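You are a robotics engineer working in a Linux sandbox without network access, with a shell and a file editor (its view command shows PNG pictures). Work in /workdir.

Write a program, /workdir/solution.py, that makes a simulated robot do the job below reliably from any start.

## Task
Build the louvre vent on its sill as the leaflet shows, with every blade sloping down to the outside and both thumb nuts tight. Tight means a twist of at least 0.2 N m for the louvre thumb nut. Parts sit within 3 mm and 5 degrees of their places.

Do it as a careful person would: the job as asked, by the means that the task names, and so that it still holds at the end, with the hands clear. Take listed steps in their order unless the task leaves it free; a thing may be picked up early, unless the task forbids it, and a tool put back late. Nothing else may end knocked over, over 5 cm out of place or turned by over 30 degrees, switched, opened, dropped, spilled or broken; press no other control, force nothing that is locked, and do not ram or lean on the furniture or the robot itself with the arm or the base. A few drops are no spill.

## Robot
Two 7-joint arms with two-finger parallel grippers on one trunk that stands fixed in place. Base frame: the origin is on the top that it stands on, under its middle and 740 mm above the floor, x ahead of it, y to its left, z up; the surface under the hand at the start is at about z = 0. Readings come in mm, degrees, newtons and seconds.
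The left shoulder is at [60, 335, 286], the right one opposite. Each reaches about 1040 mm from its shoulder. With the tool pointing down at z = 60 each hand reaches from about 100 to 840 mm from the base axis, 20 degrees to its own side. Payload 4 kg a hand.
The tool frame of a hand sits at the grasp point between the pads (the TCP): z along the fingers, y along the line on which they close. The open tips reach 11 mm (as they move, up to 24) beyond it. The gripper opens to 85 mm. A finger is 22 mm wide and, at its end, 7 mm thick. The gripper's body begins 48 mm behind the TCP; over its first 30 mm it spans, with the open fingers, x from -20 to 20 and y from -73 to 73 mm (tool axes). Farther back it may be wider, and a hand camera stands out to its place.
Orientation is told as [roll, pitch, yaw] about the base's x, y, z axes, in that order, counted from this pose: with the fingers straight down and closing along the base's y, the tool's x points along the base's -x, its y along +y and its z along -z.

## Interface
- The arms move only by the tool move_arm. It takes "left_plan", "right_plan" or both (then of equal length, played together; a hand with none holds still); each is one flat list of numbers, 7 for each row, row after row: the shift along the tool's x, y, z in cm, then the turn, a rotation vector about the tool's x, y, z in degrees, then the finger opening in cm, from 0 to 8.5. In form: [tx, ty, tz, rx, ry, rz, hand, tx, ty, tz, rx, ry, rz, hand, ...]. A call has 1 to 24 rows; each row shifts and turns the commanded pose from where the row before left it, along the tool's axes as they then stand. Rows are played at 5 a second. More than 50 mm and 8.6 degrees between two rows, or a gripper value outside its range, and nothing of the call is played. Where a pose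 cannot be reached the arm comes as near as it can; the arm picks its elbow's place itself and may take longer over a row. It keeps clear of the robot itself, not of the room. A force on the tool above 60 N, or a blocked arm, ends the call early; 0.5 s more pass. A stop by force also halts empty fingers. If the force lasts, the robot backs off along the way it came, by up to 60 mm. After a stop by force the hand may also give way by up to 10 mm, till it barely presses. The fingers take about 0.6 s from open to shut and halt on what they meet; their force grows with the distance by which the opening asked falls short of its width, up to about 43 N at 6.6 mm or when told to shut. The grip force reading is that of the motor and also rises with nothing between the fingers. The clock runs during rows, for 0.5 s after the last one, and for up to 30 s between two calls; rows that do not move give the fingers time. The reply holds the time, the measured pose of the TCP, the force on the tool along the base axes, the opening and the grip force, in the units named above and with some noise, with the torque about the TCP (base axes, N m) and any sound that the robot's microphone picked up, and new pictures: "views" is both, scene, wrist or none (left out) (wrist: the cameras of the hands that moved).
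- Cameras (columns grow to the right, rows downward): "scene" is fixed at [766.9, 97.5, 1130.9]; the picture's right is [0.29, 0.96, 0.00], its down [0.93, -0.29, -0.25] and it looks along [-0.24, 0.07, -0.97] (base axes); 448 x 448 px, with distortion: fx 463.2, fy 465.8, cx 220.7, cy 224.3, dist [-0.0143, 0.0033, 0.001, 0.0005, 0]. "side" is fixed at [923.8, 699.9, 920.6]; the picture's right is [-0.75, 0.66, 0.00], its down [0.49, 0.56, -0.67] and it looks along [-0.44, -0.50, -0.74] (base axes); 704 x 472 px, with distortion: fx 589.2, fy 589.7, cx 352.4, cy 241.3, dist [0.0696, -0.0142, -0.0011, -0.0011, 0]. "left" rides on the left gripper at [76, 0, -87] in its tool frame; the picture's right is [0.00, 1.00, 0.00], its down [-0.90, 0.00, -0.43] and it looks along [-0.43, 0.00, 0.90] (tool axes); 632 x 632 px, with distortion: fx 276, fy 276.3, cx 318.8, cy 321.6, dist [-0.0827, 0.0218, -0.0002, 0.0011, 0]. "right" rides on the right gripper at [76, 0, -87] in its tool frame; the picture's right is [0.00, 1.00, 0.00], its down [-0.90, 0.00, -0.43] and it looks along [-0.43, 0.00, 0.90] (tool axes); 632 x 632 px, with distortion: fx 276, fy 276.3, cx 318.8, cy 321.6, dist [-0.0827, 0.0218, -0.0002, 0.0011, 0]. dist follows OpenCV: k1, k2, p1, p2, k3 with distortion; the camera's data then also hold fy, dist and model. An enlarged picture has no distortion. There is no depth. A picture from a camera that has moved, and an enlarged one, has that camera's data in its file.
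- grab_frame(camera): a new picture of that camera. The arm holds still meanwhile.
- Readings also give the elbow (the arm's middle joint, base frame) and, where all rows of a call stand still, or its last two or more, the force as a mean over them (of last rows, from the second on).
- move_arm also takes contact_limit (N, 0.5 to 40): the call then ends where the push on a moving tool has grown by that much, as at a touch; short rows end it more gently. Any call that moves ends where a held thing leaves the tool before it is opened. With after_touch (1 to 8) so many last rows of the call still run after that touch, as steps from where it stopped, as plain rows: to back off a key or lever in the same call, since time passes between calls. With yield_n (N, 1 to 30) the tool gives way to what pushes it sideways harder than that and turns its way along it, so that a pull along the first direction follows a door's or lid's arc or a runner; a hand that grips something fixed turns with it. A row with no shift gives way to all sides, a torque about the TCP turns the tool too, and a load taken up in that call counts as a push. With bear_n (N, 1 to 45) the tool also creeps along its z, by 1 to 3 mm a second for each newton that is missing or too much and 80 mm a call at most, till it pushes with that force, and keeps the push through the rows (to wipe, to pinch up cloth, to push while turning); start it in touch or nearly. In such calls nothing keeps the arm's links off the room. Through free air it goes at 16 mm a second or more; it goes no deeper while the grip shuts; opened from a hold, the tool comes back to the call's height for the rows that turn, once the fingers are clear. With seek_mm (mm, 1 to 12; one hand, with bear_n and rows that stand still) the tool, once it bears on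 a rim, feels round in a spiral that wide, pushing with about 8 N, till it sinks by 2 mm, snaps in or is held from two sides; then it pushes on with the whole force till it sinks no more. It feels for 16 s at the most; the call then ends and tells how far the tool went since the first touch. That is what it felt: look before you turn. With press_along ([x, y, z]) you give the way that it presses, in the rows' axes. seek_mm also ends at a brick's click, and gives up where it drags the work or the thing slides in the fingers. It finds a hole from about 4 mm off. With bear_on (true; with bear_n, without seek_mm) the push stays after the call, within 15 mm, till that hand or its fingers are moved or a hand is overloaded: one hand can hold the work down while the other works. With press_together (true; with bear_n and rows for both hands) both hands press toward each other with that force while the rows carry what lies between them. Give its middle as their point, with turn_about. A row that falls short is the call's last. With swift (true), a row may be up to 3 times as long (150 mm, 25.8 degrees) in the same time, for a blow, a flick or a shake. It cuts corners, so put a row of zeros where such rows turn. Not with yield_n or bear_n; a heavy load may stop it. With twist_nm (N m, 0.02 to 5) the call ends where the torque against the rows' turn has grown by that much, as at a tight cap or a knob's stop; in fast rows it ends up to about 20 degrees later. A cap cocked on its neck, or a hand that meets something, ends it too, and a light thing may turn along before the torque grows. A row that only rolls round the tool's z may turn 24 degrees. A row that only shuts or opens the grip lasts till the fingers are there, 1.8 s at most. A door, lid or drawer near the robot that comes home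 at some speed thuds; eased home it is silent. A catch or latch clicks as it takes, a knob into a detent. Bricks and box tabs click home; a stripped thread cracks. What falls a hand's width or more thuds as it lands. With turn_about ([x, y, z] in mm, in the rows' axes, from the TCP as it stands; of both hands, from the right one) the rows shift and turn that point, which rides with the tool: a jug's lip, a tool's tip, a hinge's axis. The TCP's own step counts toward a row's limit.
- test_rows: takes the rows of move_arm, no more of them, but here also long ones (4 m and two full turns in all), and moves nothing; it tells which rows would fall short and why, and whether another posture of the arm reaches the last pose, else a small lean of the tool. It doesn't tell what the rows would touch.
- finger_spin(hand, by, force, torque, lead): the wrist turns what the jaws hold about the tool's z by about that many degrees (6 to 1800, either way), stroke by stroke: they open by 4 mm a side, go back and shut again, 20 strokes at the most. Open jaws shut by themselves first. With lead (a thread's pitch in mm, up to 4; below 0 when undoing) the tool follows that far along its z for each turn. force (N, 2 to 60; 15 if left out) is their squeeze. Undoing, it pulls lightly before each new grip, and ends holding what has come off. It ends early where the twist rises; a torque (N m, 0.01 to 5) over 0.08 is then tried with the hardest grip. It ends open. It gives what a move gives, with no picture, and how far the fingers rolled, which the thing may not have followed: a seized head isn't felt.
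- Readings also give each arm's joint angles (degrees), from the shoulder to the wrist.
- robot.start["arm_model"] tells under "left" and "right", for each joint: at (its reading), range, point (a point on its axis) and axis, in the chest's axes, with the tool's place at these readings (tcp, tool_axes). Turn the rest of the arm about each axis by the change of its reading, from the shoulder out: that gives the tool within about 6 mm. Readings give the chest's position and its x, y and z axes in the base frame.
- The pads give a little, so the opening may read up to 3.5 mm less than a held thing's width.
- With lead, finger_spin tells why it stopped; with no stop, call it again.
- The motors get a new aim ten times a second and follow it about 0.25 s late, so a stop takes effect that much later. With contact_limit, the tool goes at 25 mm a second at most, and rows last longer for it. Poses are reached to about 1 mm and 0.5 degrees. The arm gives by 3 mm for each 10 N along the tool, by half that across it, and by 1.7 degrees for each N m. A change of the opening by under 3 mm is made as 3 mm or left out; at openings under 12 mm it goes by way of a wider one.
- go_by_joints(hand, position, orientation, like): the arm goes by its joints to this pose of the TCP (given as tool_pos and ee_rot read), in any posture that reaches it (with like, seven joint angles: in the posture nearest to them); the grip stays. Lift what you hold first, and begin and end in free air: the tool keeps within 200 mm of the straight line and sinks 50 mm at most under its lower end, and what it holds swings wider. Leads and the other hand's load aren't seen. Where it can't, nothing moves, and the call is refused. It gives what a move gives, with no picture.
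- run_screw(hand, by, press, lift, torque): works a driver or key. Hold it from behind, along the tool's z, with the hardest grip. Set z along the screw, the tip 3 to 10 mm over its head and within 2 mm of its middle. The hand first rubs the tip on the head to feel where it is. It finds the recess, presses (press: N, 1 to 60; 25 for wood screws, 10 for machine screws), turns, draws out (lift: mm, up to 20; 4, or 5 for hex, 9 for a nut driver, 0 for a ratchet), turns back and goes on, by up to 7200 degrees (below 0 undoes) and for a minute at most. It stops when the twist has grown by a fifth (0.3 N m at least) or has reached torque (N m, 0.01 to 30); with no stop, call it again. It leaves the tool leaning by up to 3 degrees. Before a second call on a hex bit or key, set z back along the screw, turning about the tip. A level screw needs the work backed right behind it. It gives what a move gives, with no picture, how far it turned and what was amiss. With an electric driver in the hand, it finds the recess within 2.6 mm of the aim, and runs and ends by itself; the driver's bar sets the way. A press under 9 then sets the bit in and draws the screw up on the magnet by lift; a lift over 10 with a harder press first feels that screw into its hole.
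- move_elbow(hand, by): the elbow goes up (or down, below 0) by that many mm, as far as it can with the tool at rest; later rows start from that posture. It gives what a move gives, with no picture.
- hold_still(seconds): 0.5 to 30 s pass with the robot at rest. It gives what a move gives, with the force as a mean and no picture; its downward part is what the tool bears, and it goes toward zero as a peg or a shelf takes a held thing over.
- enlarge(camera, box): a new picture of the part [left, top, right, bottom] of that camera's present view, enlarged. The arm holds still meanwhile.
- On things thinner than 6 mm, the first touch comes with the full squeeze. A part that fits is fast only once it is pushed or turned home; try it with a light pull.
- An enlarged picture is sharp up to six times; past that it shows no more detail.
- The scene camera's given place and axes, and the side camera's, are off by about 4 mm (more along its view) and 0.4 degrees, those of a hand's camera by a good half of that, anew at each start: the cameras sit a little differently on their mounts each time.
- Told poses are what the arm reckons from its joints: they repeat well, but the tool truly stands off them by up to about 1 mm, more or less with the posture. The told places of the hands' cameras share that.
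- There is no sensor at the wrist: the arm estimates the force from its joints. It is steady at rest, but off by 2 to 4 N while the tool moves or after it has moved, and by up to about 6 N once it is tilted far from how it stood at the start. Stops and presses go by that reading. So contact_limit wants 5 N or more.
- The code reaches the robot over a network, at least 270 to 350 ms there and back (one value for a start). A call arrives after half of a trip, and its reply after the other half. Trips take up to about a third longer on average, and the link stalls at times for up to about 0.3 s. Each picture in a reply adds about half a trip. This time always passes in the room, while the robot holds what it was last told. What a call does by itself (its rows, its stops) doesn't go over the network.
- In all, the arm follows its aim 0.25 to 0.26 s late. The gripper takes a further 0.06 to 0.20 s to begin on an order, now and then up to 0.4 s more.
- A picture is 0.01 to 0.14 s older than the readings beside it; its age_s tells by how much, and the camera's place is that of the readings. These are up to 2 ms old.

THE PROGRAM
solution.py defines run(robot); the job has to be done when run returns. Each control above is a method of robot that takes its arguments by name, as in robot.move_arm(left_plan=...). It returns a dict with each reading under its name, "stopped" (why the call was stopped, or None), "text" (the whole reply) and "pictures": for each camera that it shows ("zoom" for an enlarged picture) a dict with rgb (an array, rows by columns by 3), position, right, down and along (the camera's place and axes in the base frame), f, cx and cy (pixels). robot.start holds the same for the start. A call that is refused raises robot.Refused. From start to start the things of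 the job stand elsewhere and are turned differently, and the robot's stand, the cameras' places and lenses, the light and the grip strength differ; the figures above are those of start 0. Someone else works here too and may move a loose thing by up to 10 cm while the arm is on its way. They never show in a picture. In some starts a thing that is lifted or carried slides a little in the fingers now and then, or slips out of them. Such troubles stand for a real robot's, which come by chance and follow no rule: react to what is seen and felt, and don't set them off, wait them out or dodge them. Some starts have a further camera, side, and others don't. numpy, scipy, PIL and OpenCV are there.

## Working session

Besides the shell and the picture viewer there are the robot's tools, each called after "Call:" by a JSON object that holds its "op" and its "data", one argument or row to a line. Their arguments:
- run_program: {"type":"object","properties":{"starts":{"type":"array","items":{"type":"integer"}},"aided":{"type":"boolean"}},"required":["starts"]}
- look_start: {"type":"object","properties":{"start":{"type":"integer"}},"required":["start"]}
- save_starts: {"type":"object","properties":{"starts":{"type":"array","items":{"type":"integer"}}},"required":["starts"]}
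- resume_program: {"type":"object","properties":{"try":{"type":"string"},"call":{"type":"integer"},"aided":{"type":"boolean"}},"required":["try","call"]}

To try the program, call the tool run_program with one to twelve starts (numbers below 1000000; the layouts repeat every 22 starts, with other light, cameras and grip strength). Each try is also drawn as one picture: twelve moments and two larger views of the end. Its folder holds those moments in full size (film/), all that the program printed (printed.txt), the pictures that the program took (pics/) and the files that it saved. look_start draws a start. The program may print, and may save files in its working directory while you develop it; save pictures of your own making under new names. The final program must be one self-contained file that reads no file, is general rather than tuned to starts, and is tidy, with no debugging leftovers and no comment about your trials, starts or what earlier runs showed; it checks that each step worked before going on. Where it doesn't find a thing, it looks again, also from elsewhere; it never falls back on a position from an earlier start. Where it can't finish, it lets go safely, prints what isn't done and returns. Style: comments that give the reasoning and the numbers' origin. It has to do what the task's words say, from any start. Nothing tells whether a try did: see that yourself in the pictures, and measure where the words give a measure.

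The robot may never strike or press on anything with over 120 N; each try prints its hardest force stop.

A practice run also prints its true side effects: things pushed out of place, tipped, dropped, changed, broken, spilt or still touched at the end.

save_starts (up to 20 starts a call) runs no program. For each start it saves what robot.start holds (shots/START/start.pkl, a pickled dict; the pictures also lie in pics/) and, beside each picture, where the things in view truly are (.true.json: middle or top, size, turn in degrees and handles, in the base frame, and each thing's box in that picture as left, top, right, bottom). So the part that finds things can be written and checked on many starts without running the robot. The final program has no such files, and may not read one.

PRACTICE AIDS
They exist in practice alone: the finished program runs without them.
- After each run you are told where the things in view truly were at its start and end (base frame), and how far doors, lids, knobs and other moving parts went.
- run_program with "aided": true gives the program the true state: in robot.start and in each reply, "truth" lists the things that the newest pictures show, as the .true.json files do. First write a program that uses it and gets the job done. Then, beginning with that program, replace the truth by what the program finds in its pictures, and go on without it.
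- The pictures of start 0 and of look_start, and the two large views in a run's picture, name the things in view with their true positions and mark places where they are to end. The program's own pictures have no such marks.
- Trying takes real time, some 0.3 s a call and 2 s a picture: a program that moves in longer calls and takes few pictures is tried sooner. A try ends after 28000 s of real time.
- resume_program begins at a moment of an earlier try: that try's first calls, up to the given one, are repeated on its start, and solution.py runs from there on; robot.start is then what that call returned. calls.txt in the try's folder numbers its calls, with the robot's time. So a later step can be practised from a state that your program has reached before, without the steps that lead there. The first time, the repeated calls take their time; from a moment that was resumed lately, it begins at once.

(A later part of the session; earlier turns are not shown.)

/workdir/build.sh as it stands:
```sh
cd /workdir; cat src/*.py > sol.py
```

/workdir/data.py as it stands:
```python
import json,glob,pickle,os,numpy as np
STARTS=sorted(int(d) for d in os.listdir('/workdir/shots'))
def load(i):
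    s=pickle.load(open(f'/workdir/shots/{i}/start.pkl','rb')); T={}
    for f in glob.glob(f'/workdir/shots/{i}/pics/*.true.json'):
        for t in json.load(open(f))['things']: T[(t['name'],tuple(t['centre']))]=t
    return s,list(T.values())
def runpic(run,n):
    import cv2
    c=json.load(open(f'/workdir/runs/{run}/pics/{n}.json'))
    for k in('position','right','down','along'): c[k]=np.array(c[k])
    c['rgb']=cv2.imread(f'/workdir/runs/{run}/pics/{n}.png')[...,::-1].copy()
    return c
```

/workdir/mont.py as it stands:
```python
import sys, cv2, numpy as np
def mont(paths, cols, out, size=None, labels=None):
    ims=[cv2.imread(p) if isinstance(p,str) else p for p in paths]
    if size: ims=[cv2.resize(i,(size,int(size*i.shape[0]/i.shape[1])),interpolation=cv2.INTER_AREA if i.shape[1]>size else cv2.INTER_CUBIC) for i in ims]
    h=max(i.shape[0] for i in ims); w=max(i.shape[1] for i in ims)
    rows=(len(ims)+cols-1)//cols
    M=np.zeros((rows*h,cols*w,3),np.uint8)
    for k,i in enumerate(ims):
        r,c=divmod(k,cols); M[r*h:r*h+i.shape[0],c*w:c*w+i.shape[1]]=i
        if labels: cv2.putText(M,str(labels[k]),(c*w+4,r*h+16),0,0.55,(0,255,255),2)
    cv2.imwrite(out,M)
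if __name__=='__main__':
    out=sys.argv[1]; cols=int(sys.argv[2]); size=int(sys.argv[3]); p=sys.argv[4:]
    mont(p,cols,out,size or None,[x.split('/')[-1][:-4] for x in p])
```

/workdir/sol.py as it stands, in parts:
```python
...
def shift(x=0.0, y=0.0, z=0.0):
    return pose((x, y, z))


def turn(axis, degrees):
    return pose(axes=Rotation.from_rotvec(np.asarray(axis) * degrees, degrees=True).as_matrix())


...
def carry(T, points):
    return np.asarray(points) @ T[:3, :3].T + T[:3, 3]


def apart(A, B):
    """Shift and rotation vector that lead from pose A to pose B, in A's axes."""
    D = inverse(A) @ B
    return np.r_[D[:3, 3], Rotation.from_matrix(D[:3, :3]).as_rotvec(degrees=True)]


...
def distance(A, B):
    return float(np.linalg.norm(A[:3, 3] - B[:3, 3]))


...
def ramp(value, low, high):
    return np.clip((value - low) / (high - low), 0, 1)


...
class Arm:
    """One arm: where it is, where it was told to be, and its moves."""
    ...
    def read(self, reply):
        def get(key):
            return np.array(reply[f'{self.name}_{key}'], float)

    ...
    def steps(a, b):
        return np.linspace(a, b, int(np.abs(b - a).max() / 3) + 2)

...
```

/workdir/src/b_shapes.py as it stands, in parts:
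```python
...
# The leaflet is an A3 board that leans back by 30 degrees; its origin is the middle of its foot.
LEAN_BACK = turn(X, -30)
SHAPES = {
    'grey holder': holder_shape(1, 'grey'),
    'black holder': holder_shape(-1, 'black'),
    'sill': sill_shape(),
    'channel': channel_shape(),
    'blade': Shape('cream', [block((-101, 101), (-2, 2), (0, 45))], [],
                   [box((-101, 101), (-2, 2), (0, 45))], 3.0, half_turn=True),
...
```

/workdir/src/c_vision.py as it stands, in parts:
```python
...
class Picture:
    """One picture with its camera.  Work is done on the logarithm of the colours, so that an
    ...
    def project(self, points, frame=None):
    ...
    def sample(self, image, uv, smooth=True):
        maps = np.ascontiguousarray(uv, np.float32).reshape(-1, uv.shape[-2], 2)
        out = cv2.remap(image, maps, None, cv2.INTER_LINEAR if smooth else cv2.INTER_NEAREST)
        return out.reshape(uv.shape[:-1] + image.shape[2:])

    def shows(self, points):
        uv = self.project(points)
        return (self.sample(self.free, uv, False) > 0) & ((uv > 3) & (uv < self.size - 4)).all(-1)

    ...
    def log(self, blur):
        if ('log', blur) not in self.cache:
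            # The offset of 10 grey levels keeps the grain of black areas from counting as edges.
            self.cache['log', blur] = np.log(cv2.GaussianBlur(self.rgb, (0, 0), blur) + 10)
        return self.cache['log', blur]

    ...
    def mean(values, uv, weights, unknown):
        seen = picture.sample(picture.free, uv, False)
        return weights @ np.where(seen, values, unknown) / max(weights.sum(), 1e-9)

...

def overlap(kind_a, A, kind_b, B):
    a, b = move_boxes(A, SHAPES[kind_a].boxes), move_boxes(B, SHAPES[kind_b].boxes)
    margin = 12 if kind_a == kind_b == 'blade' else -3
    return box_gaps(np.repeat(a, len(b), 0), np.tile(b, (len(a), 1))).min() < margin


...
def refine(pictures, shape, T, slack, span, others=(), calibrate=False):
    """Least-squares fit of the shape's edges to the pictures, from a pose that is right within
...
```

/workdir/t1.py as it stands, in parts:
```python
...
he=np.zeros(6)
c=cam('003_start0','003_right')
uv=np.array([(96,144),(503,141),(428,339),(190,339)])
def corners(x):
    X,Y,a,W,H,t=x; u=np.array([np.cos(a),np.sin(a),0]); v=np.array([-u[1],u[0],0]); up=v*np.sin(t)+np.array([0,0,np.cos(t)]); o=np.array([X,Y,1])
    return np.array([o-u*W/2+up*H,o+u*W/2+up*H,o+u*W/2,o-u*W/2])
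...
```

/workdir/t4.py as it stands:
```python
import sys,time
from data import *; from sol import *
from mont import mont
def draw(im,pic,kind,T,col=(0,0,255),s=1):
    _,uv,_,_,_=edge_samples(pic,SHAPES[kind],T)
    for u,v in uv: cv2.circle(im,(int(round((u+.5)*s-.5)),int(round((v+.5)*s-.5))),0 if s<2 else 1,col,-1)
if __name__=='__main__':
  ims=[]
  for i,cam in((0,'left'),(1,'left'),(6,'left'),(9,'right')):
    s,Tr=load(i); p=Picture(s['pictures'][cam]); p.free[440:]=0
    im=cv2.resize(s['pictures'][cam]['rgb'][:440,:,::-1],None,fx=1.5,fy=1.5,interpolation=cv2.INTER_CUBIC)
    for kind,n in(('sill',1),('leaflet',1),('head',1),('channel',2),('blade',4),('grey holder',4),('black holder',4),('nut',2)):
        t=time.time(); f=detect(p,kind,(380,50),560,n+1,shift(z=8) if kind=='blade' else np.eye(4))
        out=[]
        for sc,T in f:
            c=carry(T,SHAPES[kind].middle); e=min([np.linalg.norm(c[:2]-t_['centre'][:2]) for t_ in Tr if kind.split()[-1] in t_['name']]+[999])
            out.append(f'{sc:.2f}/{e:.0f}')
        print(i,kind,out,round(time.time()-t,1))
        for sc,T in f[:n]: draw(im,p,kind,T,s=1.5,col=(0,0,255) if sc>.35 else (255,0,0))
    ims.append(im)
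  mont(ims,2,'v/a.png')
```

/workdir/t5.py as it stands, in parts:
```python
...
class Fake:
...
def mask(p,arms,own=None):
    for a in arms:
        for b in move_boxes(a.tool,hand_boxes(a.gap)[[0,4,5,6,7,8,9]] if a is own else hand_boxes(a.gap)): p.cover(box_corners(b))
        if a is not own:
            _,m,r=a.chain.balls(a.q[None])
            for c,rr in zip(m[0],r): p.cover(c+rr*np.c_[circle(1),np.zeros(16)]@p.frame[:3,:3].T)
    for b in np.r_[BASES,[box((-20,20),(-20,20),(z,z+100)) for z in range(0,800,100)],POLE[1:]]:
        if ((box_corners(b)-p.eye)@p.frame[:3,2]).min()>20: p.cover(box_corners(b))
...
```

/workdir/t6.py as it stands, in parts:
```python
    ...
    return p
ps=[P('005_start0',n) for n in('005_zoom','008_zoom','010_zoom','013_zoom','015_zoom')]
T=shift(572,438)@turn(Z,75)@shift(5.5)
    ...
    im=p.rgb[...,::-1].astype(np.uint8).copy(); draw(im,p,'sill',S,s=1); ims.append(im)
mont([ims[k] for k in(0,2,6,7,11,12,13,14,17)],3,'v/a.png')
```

View /workdir/v/a.png

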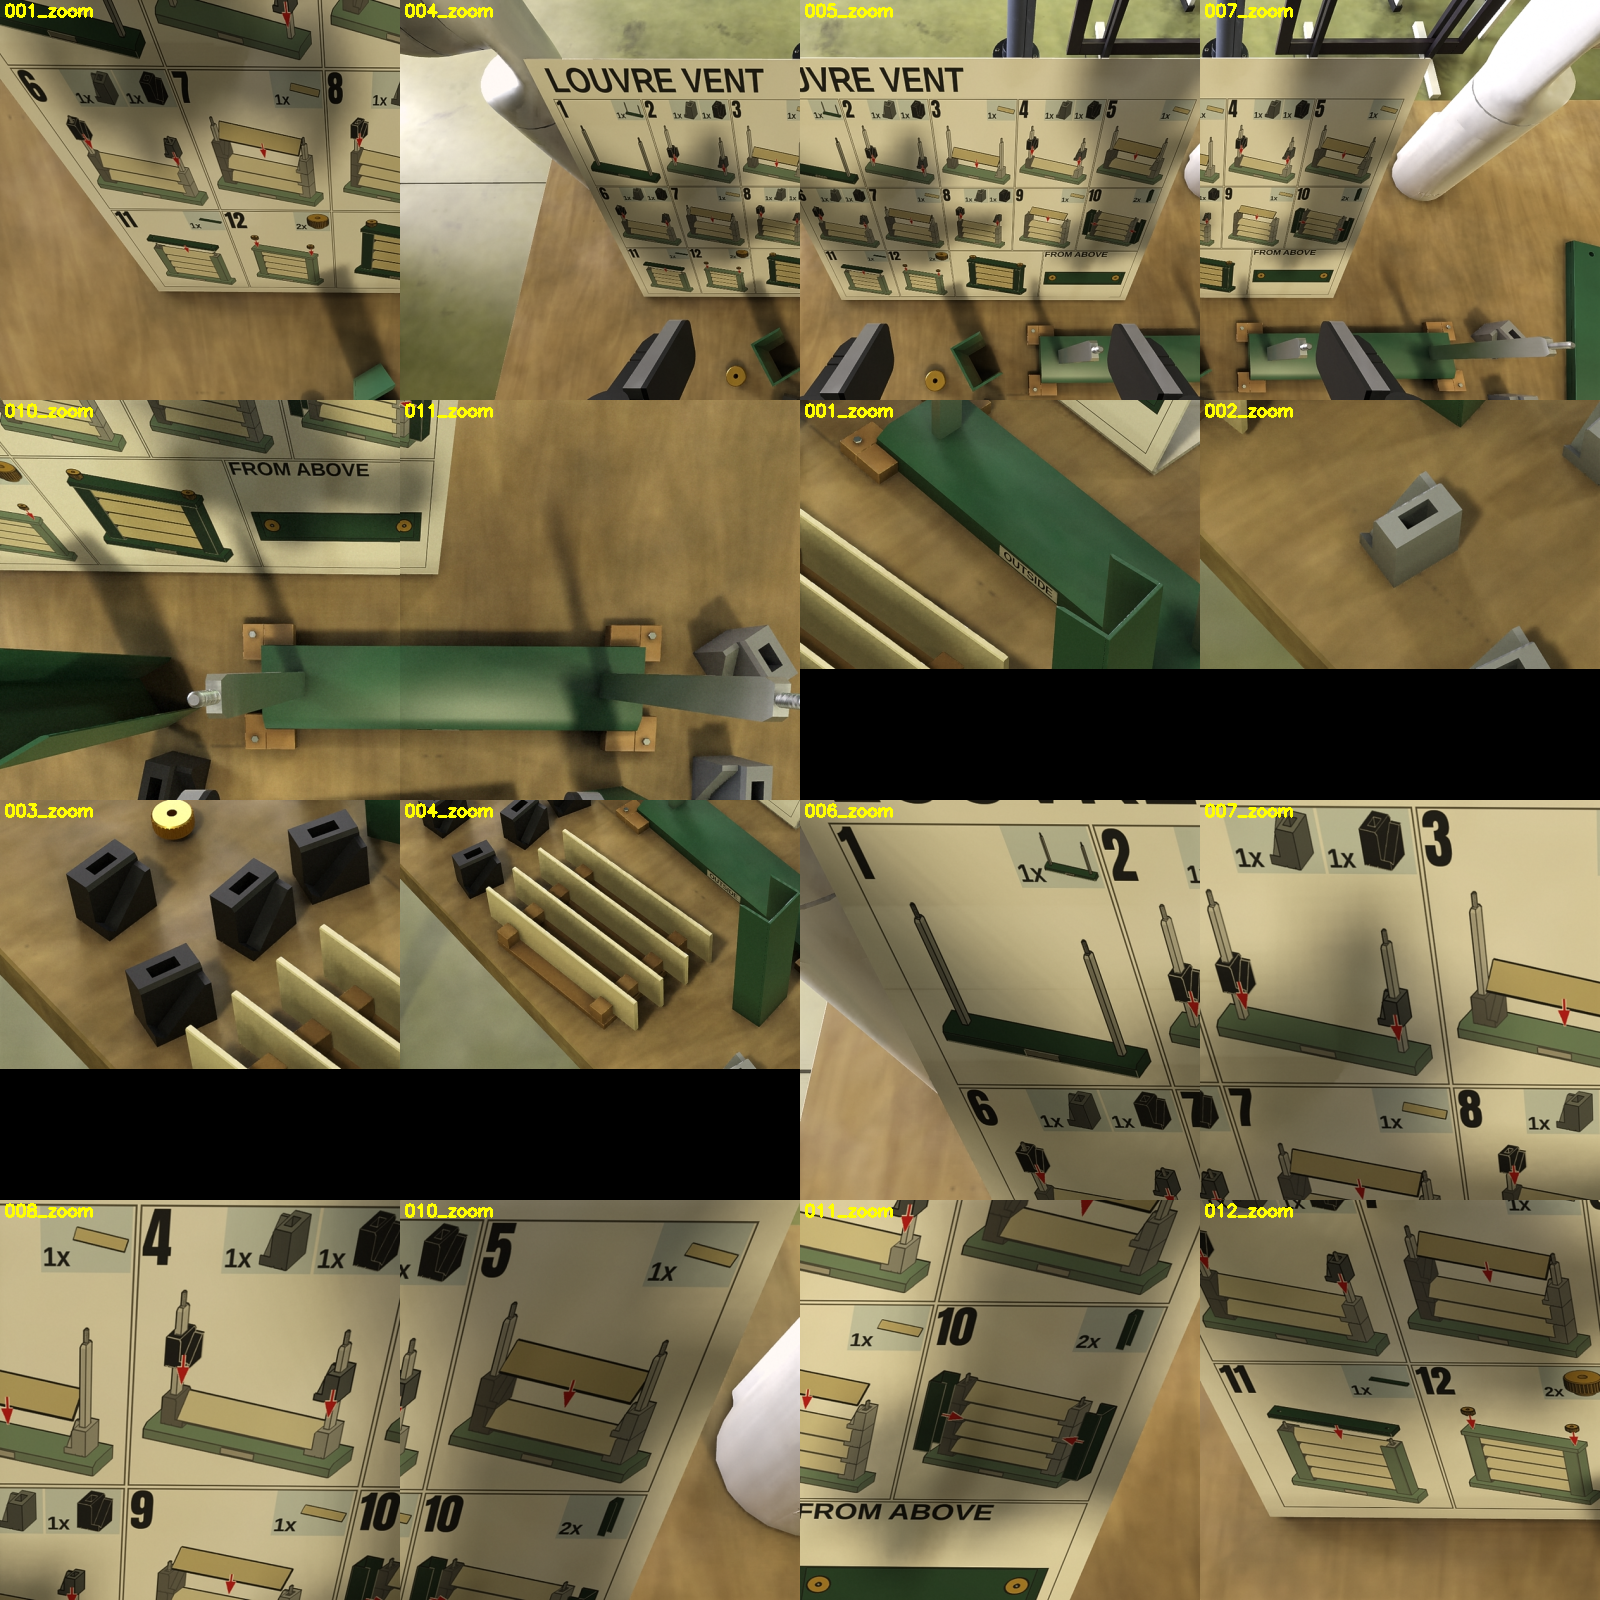

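```bash
cd /workdir && python3 - <<'EOF'
s=open('/workdir/src/c_vision.py').read()
s=s.replace("""        out = cv2.remap(image, maps, None, cv2.INTER_LINEAR if smooth else cv2.INTER_NEAREST)
""","""        out = cv2.remap(image, maps, None, cv2.INTER_LINEAR if smooth else cv2.INTER_NEAREST,
                        borderMode=cv2.BORDER_REPLICATE if smooth else cv2.BORDER_CONSTANT)
""")
open('/workdir/src/c_vision.py','w').write(s)
EOF
sh build.sh; sed -i "s/mont(\[ims\[k\] for k in(0,2,6,7,11,12,13,14,17)\],3,'v\/a.png')/mont([ims[k] for k in(2,6,7,11,13,17)],3,'v\/a.png')/" t6.py; python3 t6.py
```

```text
[573.94 441.74   0.37  -0.     0.    74.5 ] 0.9916829745596867 [ 2.1  -0.79  3.06  0.05 -0.21  0.08] 0.1698017120361328
[-0.15 -0.05  0.21 -0.09  0.05 -0.06] 0.9957983193277309
[ 0.27  0.16  0.06 -0.02 -0.15  0.  ] 0.9676549865229114
[ 0.14  0.01 -0.22  0.01  0.03  0.03] 1.0
[ 0.16 -0.07 -0.11  0.03  0.1   0.  ] 1.0000000000000002
[-0.11  0.06 -0.03 -0.04  0.22 -0.  ] 0.995956873315364
[350.26 168.62  -0.41  -0.    -0.    89.99] 0.8334072512063373 [ 2.08 -0.33  2.96  0.13 -0.02 -0.18] 0.9578249454498291
[-0.04  0.08  0.28  0.   -0.   -0.03] 0.9066666666666666
[-0.06 -0.14  0.43  0.    0.    0.05] 0.8267898383371828
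[ 0.1   0.01 -0.   -0.    0.   -0.03] 0.7856477166821993
[-0.03  0.23 -0.93  0.   -0.   -0.02] 0.9082011474856564
[-0.55  0.24 -0.14 -0.   -0.   -0.06] 0.8669472321139533
[-0.02  0.3  -0.65 -0.   -0.   -0.07] 0.9361233480176209
[-0.1   0.06  1.19  0.    0.    0.06] 0.8728179551122195
[ 0.28 -0.17  0.88  0.   -0.   -0.02] 0.7549090909090912
[-0.82  0.03  0.52 -0.    0.    0.04] 0.8635961027457928
[-0.31  0.25 -0.82  0.   -0.    0.01] 0.9291032696665581
[-0.9  -0.2  -0.75 -0.    0.   -0.06] 0.9254215304798956
[-0.96 -0.59 -0.1  -0.    0.    0.04] 0.9171949286846277
[ 0.07  0.02 -0.55  0.   -0.   -0.03] 0.9082335872325
```

View /workdir/v/a.png

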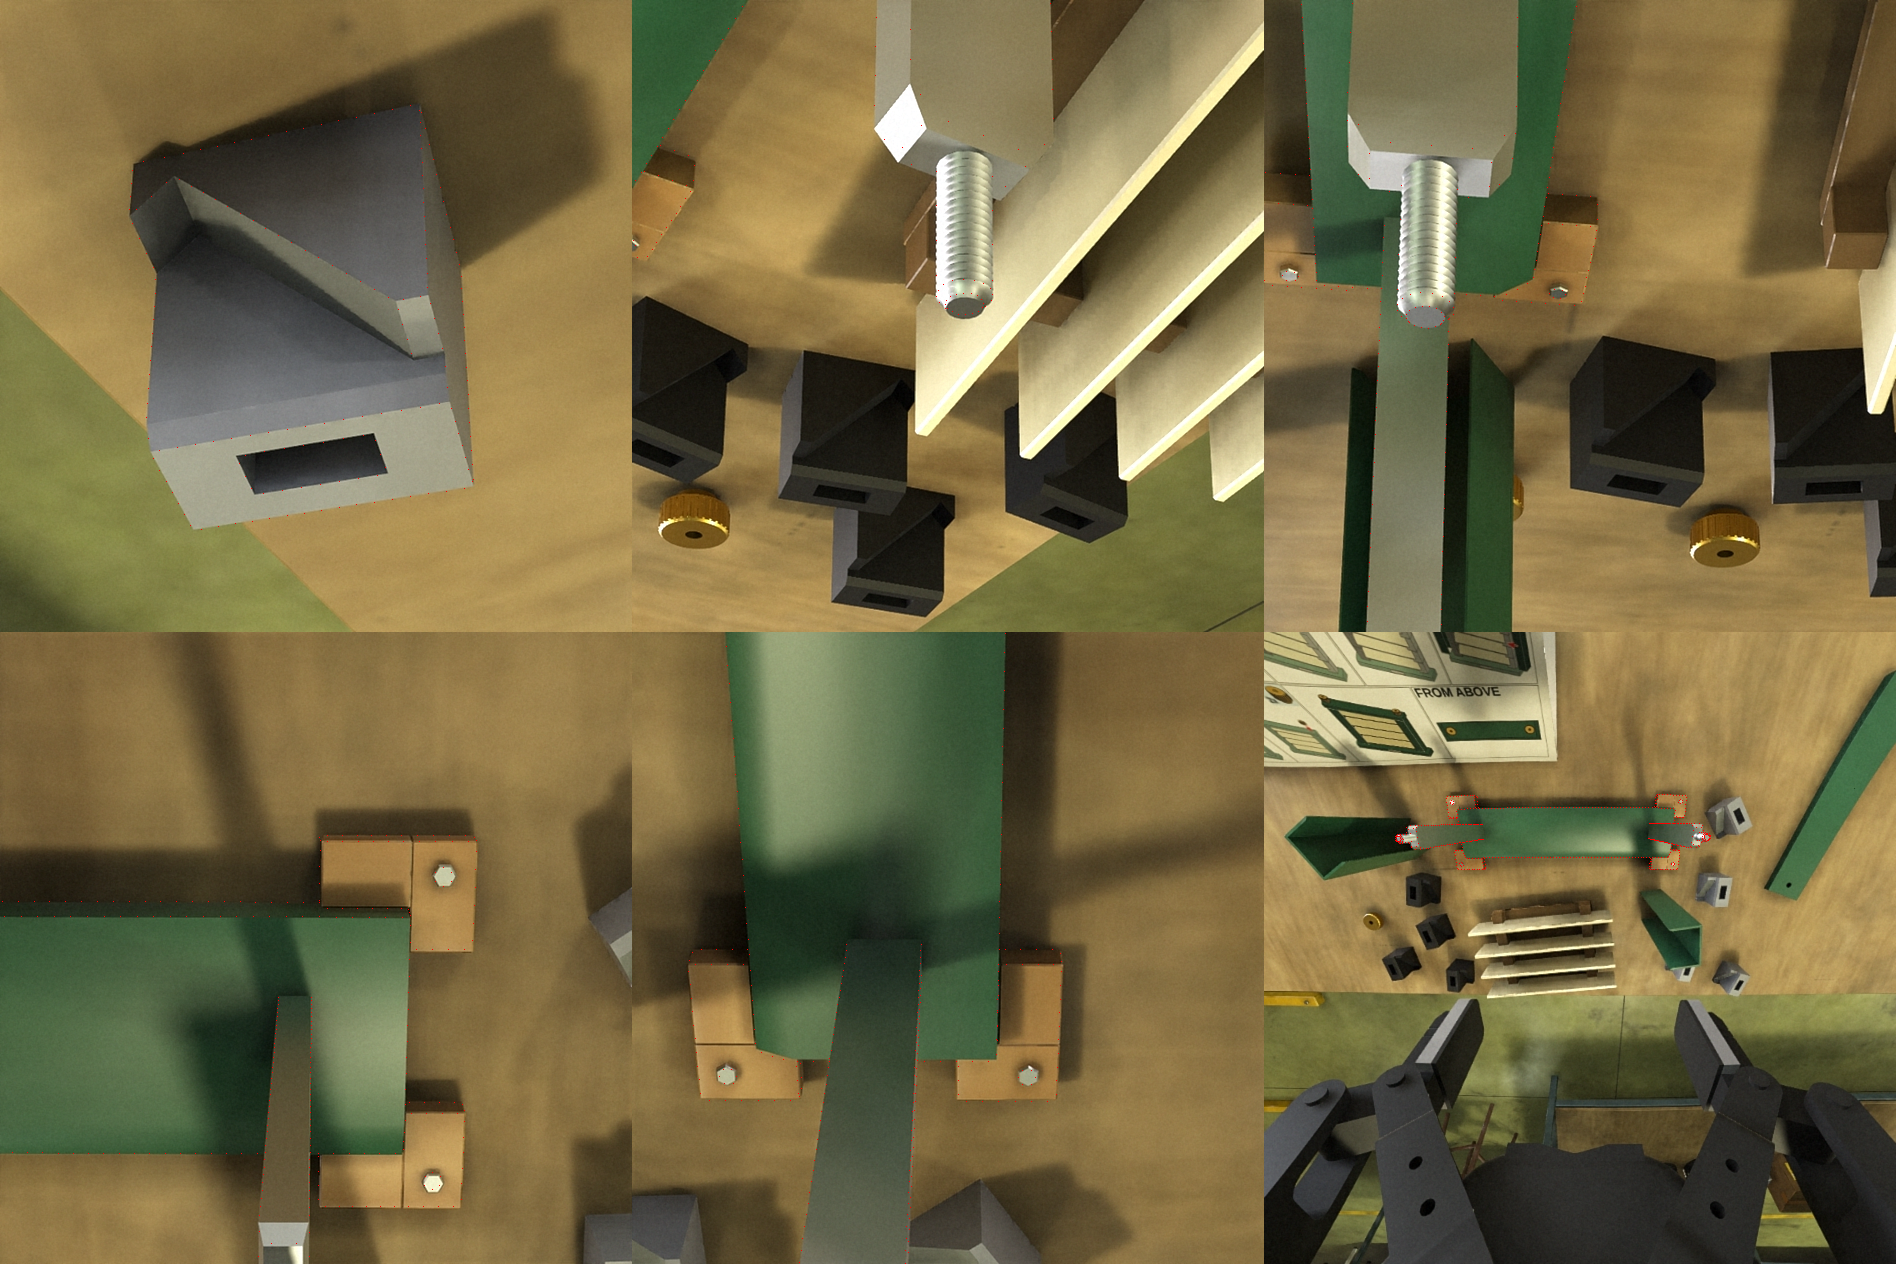

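```bash
cd /workdir && cat > t7.py <<'EOF'
import sys,time,glob
from data import *; from sol import *
from t4 import draw
from mont import mont
np.set_printoptions(precision=2,suppress=True,linewidth=150)
ps=[Picture(runpic('003_start0',n)) for n in('002_right','003_right','005_zoom','004_zoom','007_zoom','000_right')]
T=shift(265,-46)@turn(Z,90)
T,sh=refine(ps,SHAPES['leaflet'],T,(5,5,2,1,0,5),5,calibrate=True); print(apart(np.eye(4),T),sh)
p=ps[2]
u,v=np.meshgrid(np.arange(-220,220,.4),np.arange(310,-10,-.4))
P=carry(T@LEAN_BACK,np.dstack([u,0*u,v]))
im=ps[1].sample(ps[1].rgb,ps[1].project(P)); im2=p.sample(p.rgb,p.project(P)); uv=p.project(P); ok=((uv>0)&(uv<631)).all(-1); im[ok]=im2[ok]
im=im[...,::-1].astype(np.uint8).copy()
for x in range(-200,201,50): cv2.putText(im,'|'+str(x),(int((x+220)/.4)-2,790),0,.4,(0,0,255))
for z in range(0,301,25): cv2.putText(im,'_'+str(z),(0,int((310-z)/.4)),0,.4,(0,0,255))
cv2.imwrite('v/a.png',im)
g=im.mean(2); c=np.median(g[150:700],0); r=np.median(g[:,100:1000],1)
print('cols',[round(u[0,i],1) for i in range(5,len(c)-5) if c[i]==c[i-2:i+3].min() and c[i]<.85*c[i-5:i+6].max()])
print('rows',[round(v[i,0],1) for i in range(5,len(r)-5) if r[i]==r[i-2:i+3].min() and r[i]<.85*r[i-5:i+6].max()])
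EOF
python3 t7.py
```

```text
[271.57 -50.36   2.88  -0.38  -0.38  89.41] 0.9794803047096363
cols [np.float64(-200.8), np.float64(-187.2), np.float64(-136.8), np.float64(-135.6), np.float64(-133.6), np.float64(-121.6), np.float64(-120.4), np.float64(-106.4), np.float64(-58.8), np.float64(-55.2), np.float64(-53.2), np.float64(-41.2), np.float64(-39.6), np.float64(-16.8), np.float64(-9.2), np.float64(24.0), np.float64(25.6), np.float64(27.2), np.float64(39.2), np.float64(40.8), np.float64(54.8), np.float64(56.8), np.float64(106.0), np.float64(119.6), np.float64(121.2), np.float64(130.8), np.float64(133.6), np.float64(135.2), np.float64(136.8), np.float64(188.0), np.float64(190.0), np.float64(190.4), np.float64(200.4), np.float64(210.8), np.float64(211.2)]
rows [np.float64(302.8), np.float64(301.2), np.float64(299.6), np.float64(292.8), np.float64(286.4), np.float64(279.6), np.float64(270.8), np.float64(258.0), np.float64(198.8), np.float64(184.4), np.float64(183.2), np.float64(168.0), np.float64(96.0), np.float64(58.4), np.float64(35.2), np.float64(34.0), np.float64(21.2), np.float64(8.8), np.float64(0.0)]
```

View /workdir/v/a.png

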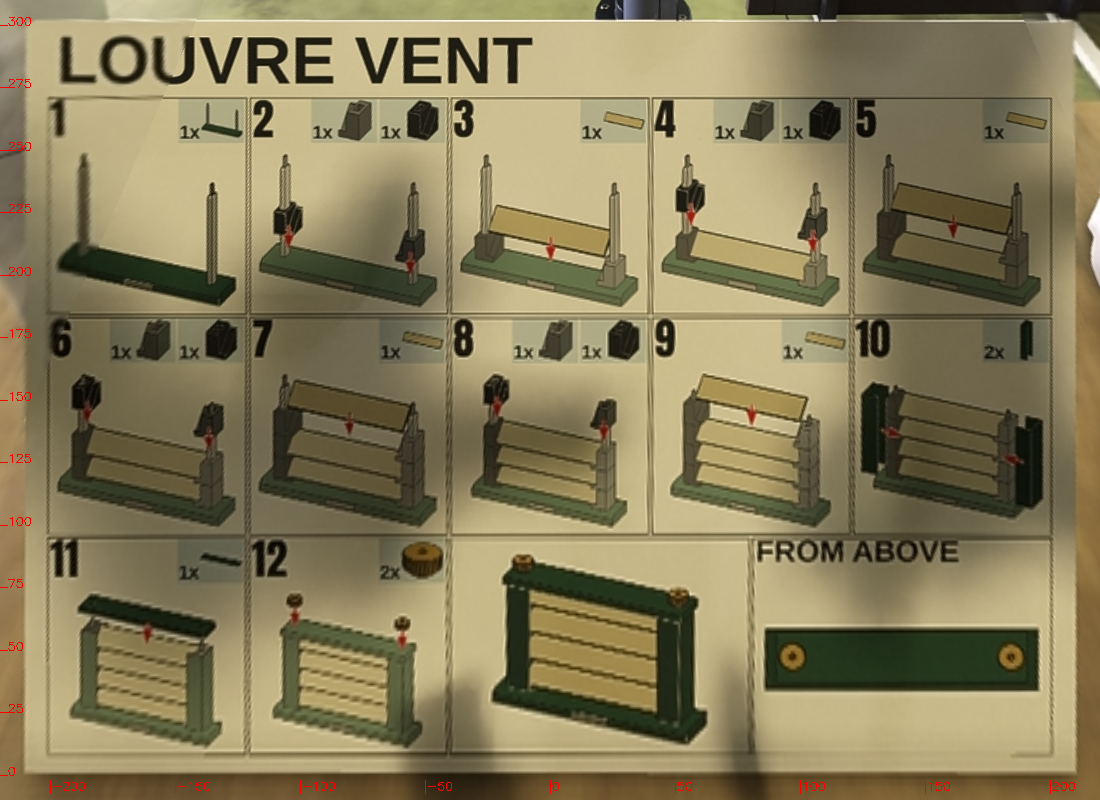

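```bash
cd /workdir && python3 - <<'EOF'
s=open('/workdir/src/c_vision.py').read()
s=s.replace('''def overlap(kind_a''','''def find_leaflet(pictures):
    """The leaflet's pose, by the layout of its print: the outline alone is too often hidden.
    Gives also by what factor that pose beats the best one elsewhere."""
    x, up = np.meshgrid(np.arange(-200, 201, 12.5), np.arange(10, 300, 17.0))
    ink = np.clip(sum(share * ramp(x, a - 6, a + 6) * ramp(-x, -b - 6, -b + 6) * ramp(up, c - 6, c + 6)
                      * ramp(-up, -d - 6, -d + 6) for a, b, c, d, share in PRINT), 0, 1)
    ink -= ndimage.gaussian_filter(ink, 1.8)
    points = carry(LEAN_BACK, np.dstack([x, 0 * x, up]))
    cell, pad = 7.0, 42
    grid = np.stack(np.meshgrid(np.arange(-350 - pad * cell, 950 + pad * cell, cell),
                                np.arange(-750 - pad * cell, 750 + pad * cell, cell), indexing='ij'), -1)
    n, m = grid.shape[0] - 2 * pad, grid.shape[1] - 2 * pad
    planes = np.zeros((len(points),) + grid.shape[:2], np.float32)
    for plane, row in zip(planes, points):
        for picture in pictures:
            at = np.dstack([grid, np.full(grid.shape[:2], row[0, 2])])
            light = picture.sample(picture.log(1.5), picture.project(at))[..., 1]
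            plane += picture.shows(at) * np.tanh(3 * (cv2.GaussianBlur(light, (0, 0), 3.5) - light))
    yaws = np.arange(0, 360, 3)
    scores = np.zeros((len(yaws), n, m), np.float32)
    for score, yaw in zip(scores, yaws):
        cells = np.round(carry(turn(Z, yaw), points)[..., :2] / cell).astype(int) + pad
        for row, k in zip(*np.nonzero(np.abs(ink) > 0.12)):
            i, j = cells[row, k]
            score += np.float32(ink[row, k]) * planes[row, i:i + n, j:j + m]
    k, i, j = np.unravel_index(scores.argmax(), scores.shape)
    best = scores.max()
    scores[:, max(i - 6, 0):i + 7, max(j - 6, 0):j + 7] = 0
    return shift(*grid[i + pad, j + pad]) @ turn(Z, yaws[k]), best / scores.max()


def overlap(kind_a''')
open('/workdir/src/c_vision.py','w').write(s)
s=open('/workdir/src/b_shapes.py').read()
s=s.replace('''LEAN_BACK = turn(X, -30)
''','''LEAN_BACK = turn(X, -30)
# Its dark patches (left, right, bottom, top, how dark): title, the two large views, the 12 steps.
PRINT = [(-197, -7, 274, 293, 0.8), (-18, 58, 20, 78, 0.8), (86, 195, 33, 57, 1.0), (82, 163, 84, 92, 0.5)] + [
    (80 * (k % 5) + a, 80 * (k % 5) + b, c - 87.5 * (k // 5), d - 87.5 * (k // 5), share) for k in range(12)
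    for a, b, c, d, share in ((-192, -130, 193, 222, 0.55), (-190, -132, 222, 238, 0.25),
                              (-200, -192, 253, 270, 0.7), (-165, -123, 253, 270, 0.4))]
''')
open('/workdir/src/b_shapes.py','w').write(s)
EOF
sh build.sh; cat > t8.py <<'EOF'
import sys,time,glob
from data import *; from sol import *
from t4 import draw
from t5 import Fake,mask
from mont import mont
np.set_printoptions(precision=1,suppress=True,linewidth=150)
fixed=pickle.load(open('fixed.pkl','rb')); ims=[]
for i in range(22):
    s,Tr=load(i); arms=[Arm(Fake(s),h) for h in('left','right')]; ps=[]
    for cam in('scene','left','right','side'):
        p=Picture(s['pictures'][cam]); mask(p,arms,{'left':arms[0],'right':arms[1]}.get(cam)); ps.append(p)
    t=time.time(); T,r=find_leaflet(ps); t=time.time()-t
    T2,r2=find_leaflet(ps[:3])
    T3,sh=refine(ps,SHAPES['leaflet'],T,(8,8,0,0,0,3),12)
    print(i,apart(np.eye(4),T)[[0,1,5]],round(r,2),round(r2,2),round(distance(T,T2)),round(t,1),'rel',apart(fixed[i]['sill'],T3)[[0,1,5]],round(sh,2), 'sill',apart(np.eye(4),fixed[i]['sill'])[[0,1,5]])
    fixed[i]['leaflet']=T3
    im=s['pictures']['scene']['rgb'][...,::-1].copy()
    for e in((0,1),(1,5),(5,4),(4,0)):
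        uv=ps[0].project(carry(T3,SHAPES['leaflet'].corners[list(e)])).astype(int); cv2.line(im,tuple(uv[0].tolist()),tuple(uv[1].tolist()),(0,0,255),2)
    ims.append(im)
pickle.dump(fixed,open('fixed.pkl','wb'))
mont(ims,6,'v/a.png',260,range(22))
EOF
python3 t8.py
```

```text
0 [266. -50.  90.] 1.97 2.16 0 1.5 rel [-218.3   84.2   -0.6] 0.73 sill [349.6 165.4  90. ]
1 [ 497. -491.  117.] 1.86 1.76 0 1.3 rel [-355.8  144.1  -17.5] 0.63 sill [ 339.1 -130.5  135.1]
2 [ 462. -477.  123.] 1.64 1.11 7 1.4 rel [-338.5  155.2  -10.6] 0.72 sill [ 337.3 -125.5  134.4]
3 [ 490. -435.  126.] 2.0 1.78 10 2.1 rel [-327.8  103.9   -9.5] 0.5 sill [ 335.1 -131.1  135.1]
4 [ 448. -456.  141.] 1.95 1.27 7 1.4 rel [-304.9  156.     5.3] 0.78 sill [ 341.5 -127.5  134.9]
5 [ 497. -477.  144.] 2.13 1.75 0 1.4 rel [-354.5  135.9    9.8] 0.65 sill [ 341.6 -134.6  135.1]
6 [-98.  34.  48.] 1.52 1.03 451 1.4 rel [-338.3 -915.3   94.9] 0.64 sill [785.6 447.7 -44.9]
7 [ 273. -176.   60.] 1.12 1.14 7 1.3 rel [-146.1 -218.8   17.5] 0.31 sill [224.8  83.5  44. ]
8 [ 420. -505.  126.] 2.0 1.15 534 1.4 rel [-324.1  202.1   -9.1] 0.62 sill [ 338.4 -133.2  134.9]
9 [ 455. -505.  144.] 1.77 1.16 0 1.5 rel [-349.8  184.5    7.4] 0.75 sill [ 335.5 -126.9  134.9]
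10 [ 525. -456.  126.] 1.65 1.62 0 1.4 rel [-364.   101.8   -8.8] 0.54 sill [ 338.4 -127.   135.1]
11 [259. -43.  90.] 1.45 1.15 14 1.5 rel [-216.8   78.4    1.9] 0.61 sill [345.6 168.   89.5]
12 [252. -29.  90.] 1.52 1.22 7 1.5 rel [-201.7   94.7   -0.4] 0.48 sill [352.  165.   90.5]
13 [ 504. -477.  138.] 2.11 1.73 0 1.5 rel [-365.4  131.1    3.7] 0.44 sill [ 334.9 -131.5  135.1]
14 [ 497. -456.  132.] 1.79 1.24 7 1.4 rel [-393.6  119.4   -3.9] 0.53 sill [305.1 -93.6 135.1]
15 [ 525. -470.  132.] 1.69 1.11 7 1.3 rel [-370.   108.5   -0.9] 0.56 sill [ 341.7 -127.1  134.9]
16 [ 490. -449.  132.] 2.18 1.88 7 1.5 rel [-336.4  113.2   -1.3] 0.57 sill [ 334.2 -131.2  134.9]
17 [ 434. -519.  132.] 1.88 1.88 0 1.3 rel [-350.9  208.9   -3. ] 0.64 sill [ 333.6 -123.2  135.1]
18 [ 434. -470.  120.] 2.07 2.22 7 1.4 rel [-309.   174.1  -15.1] 0.61 sill [ 341.1 -130.1  135.1]
19 [ 532. -463.  126.] 1.61 1.19 0 1.3 rel [-371.5   97.9   -9.4] 0.63 sill [ 334.  -128.9  135.1]
20 [ 434. -442.  150.] 2.0 1.42 10 1.6 rel [-287.4  157.4   14.4] 0.51 sill [ 338.3 -129.9  135.6]
21 [ 483. -421.  147.] 1.63 1.4 0 1.7 rel [-307.7  104.1   12.6] 0.64 sill [ 340.7 -128.1  134.9]
```

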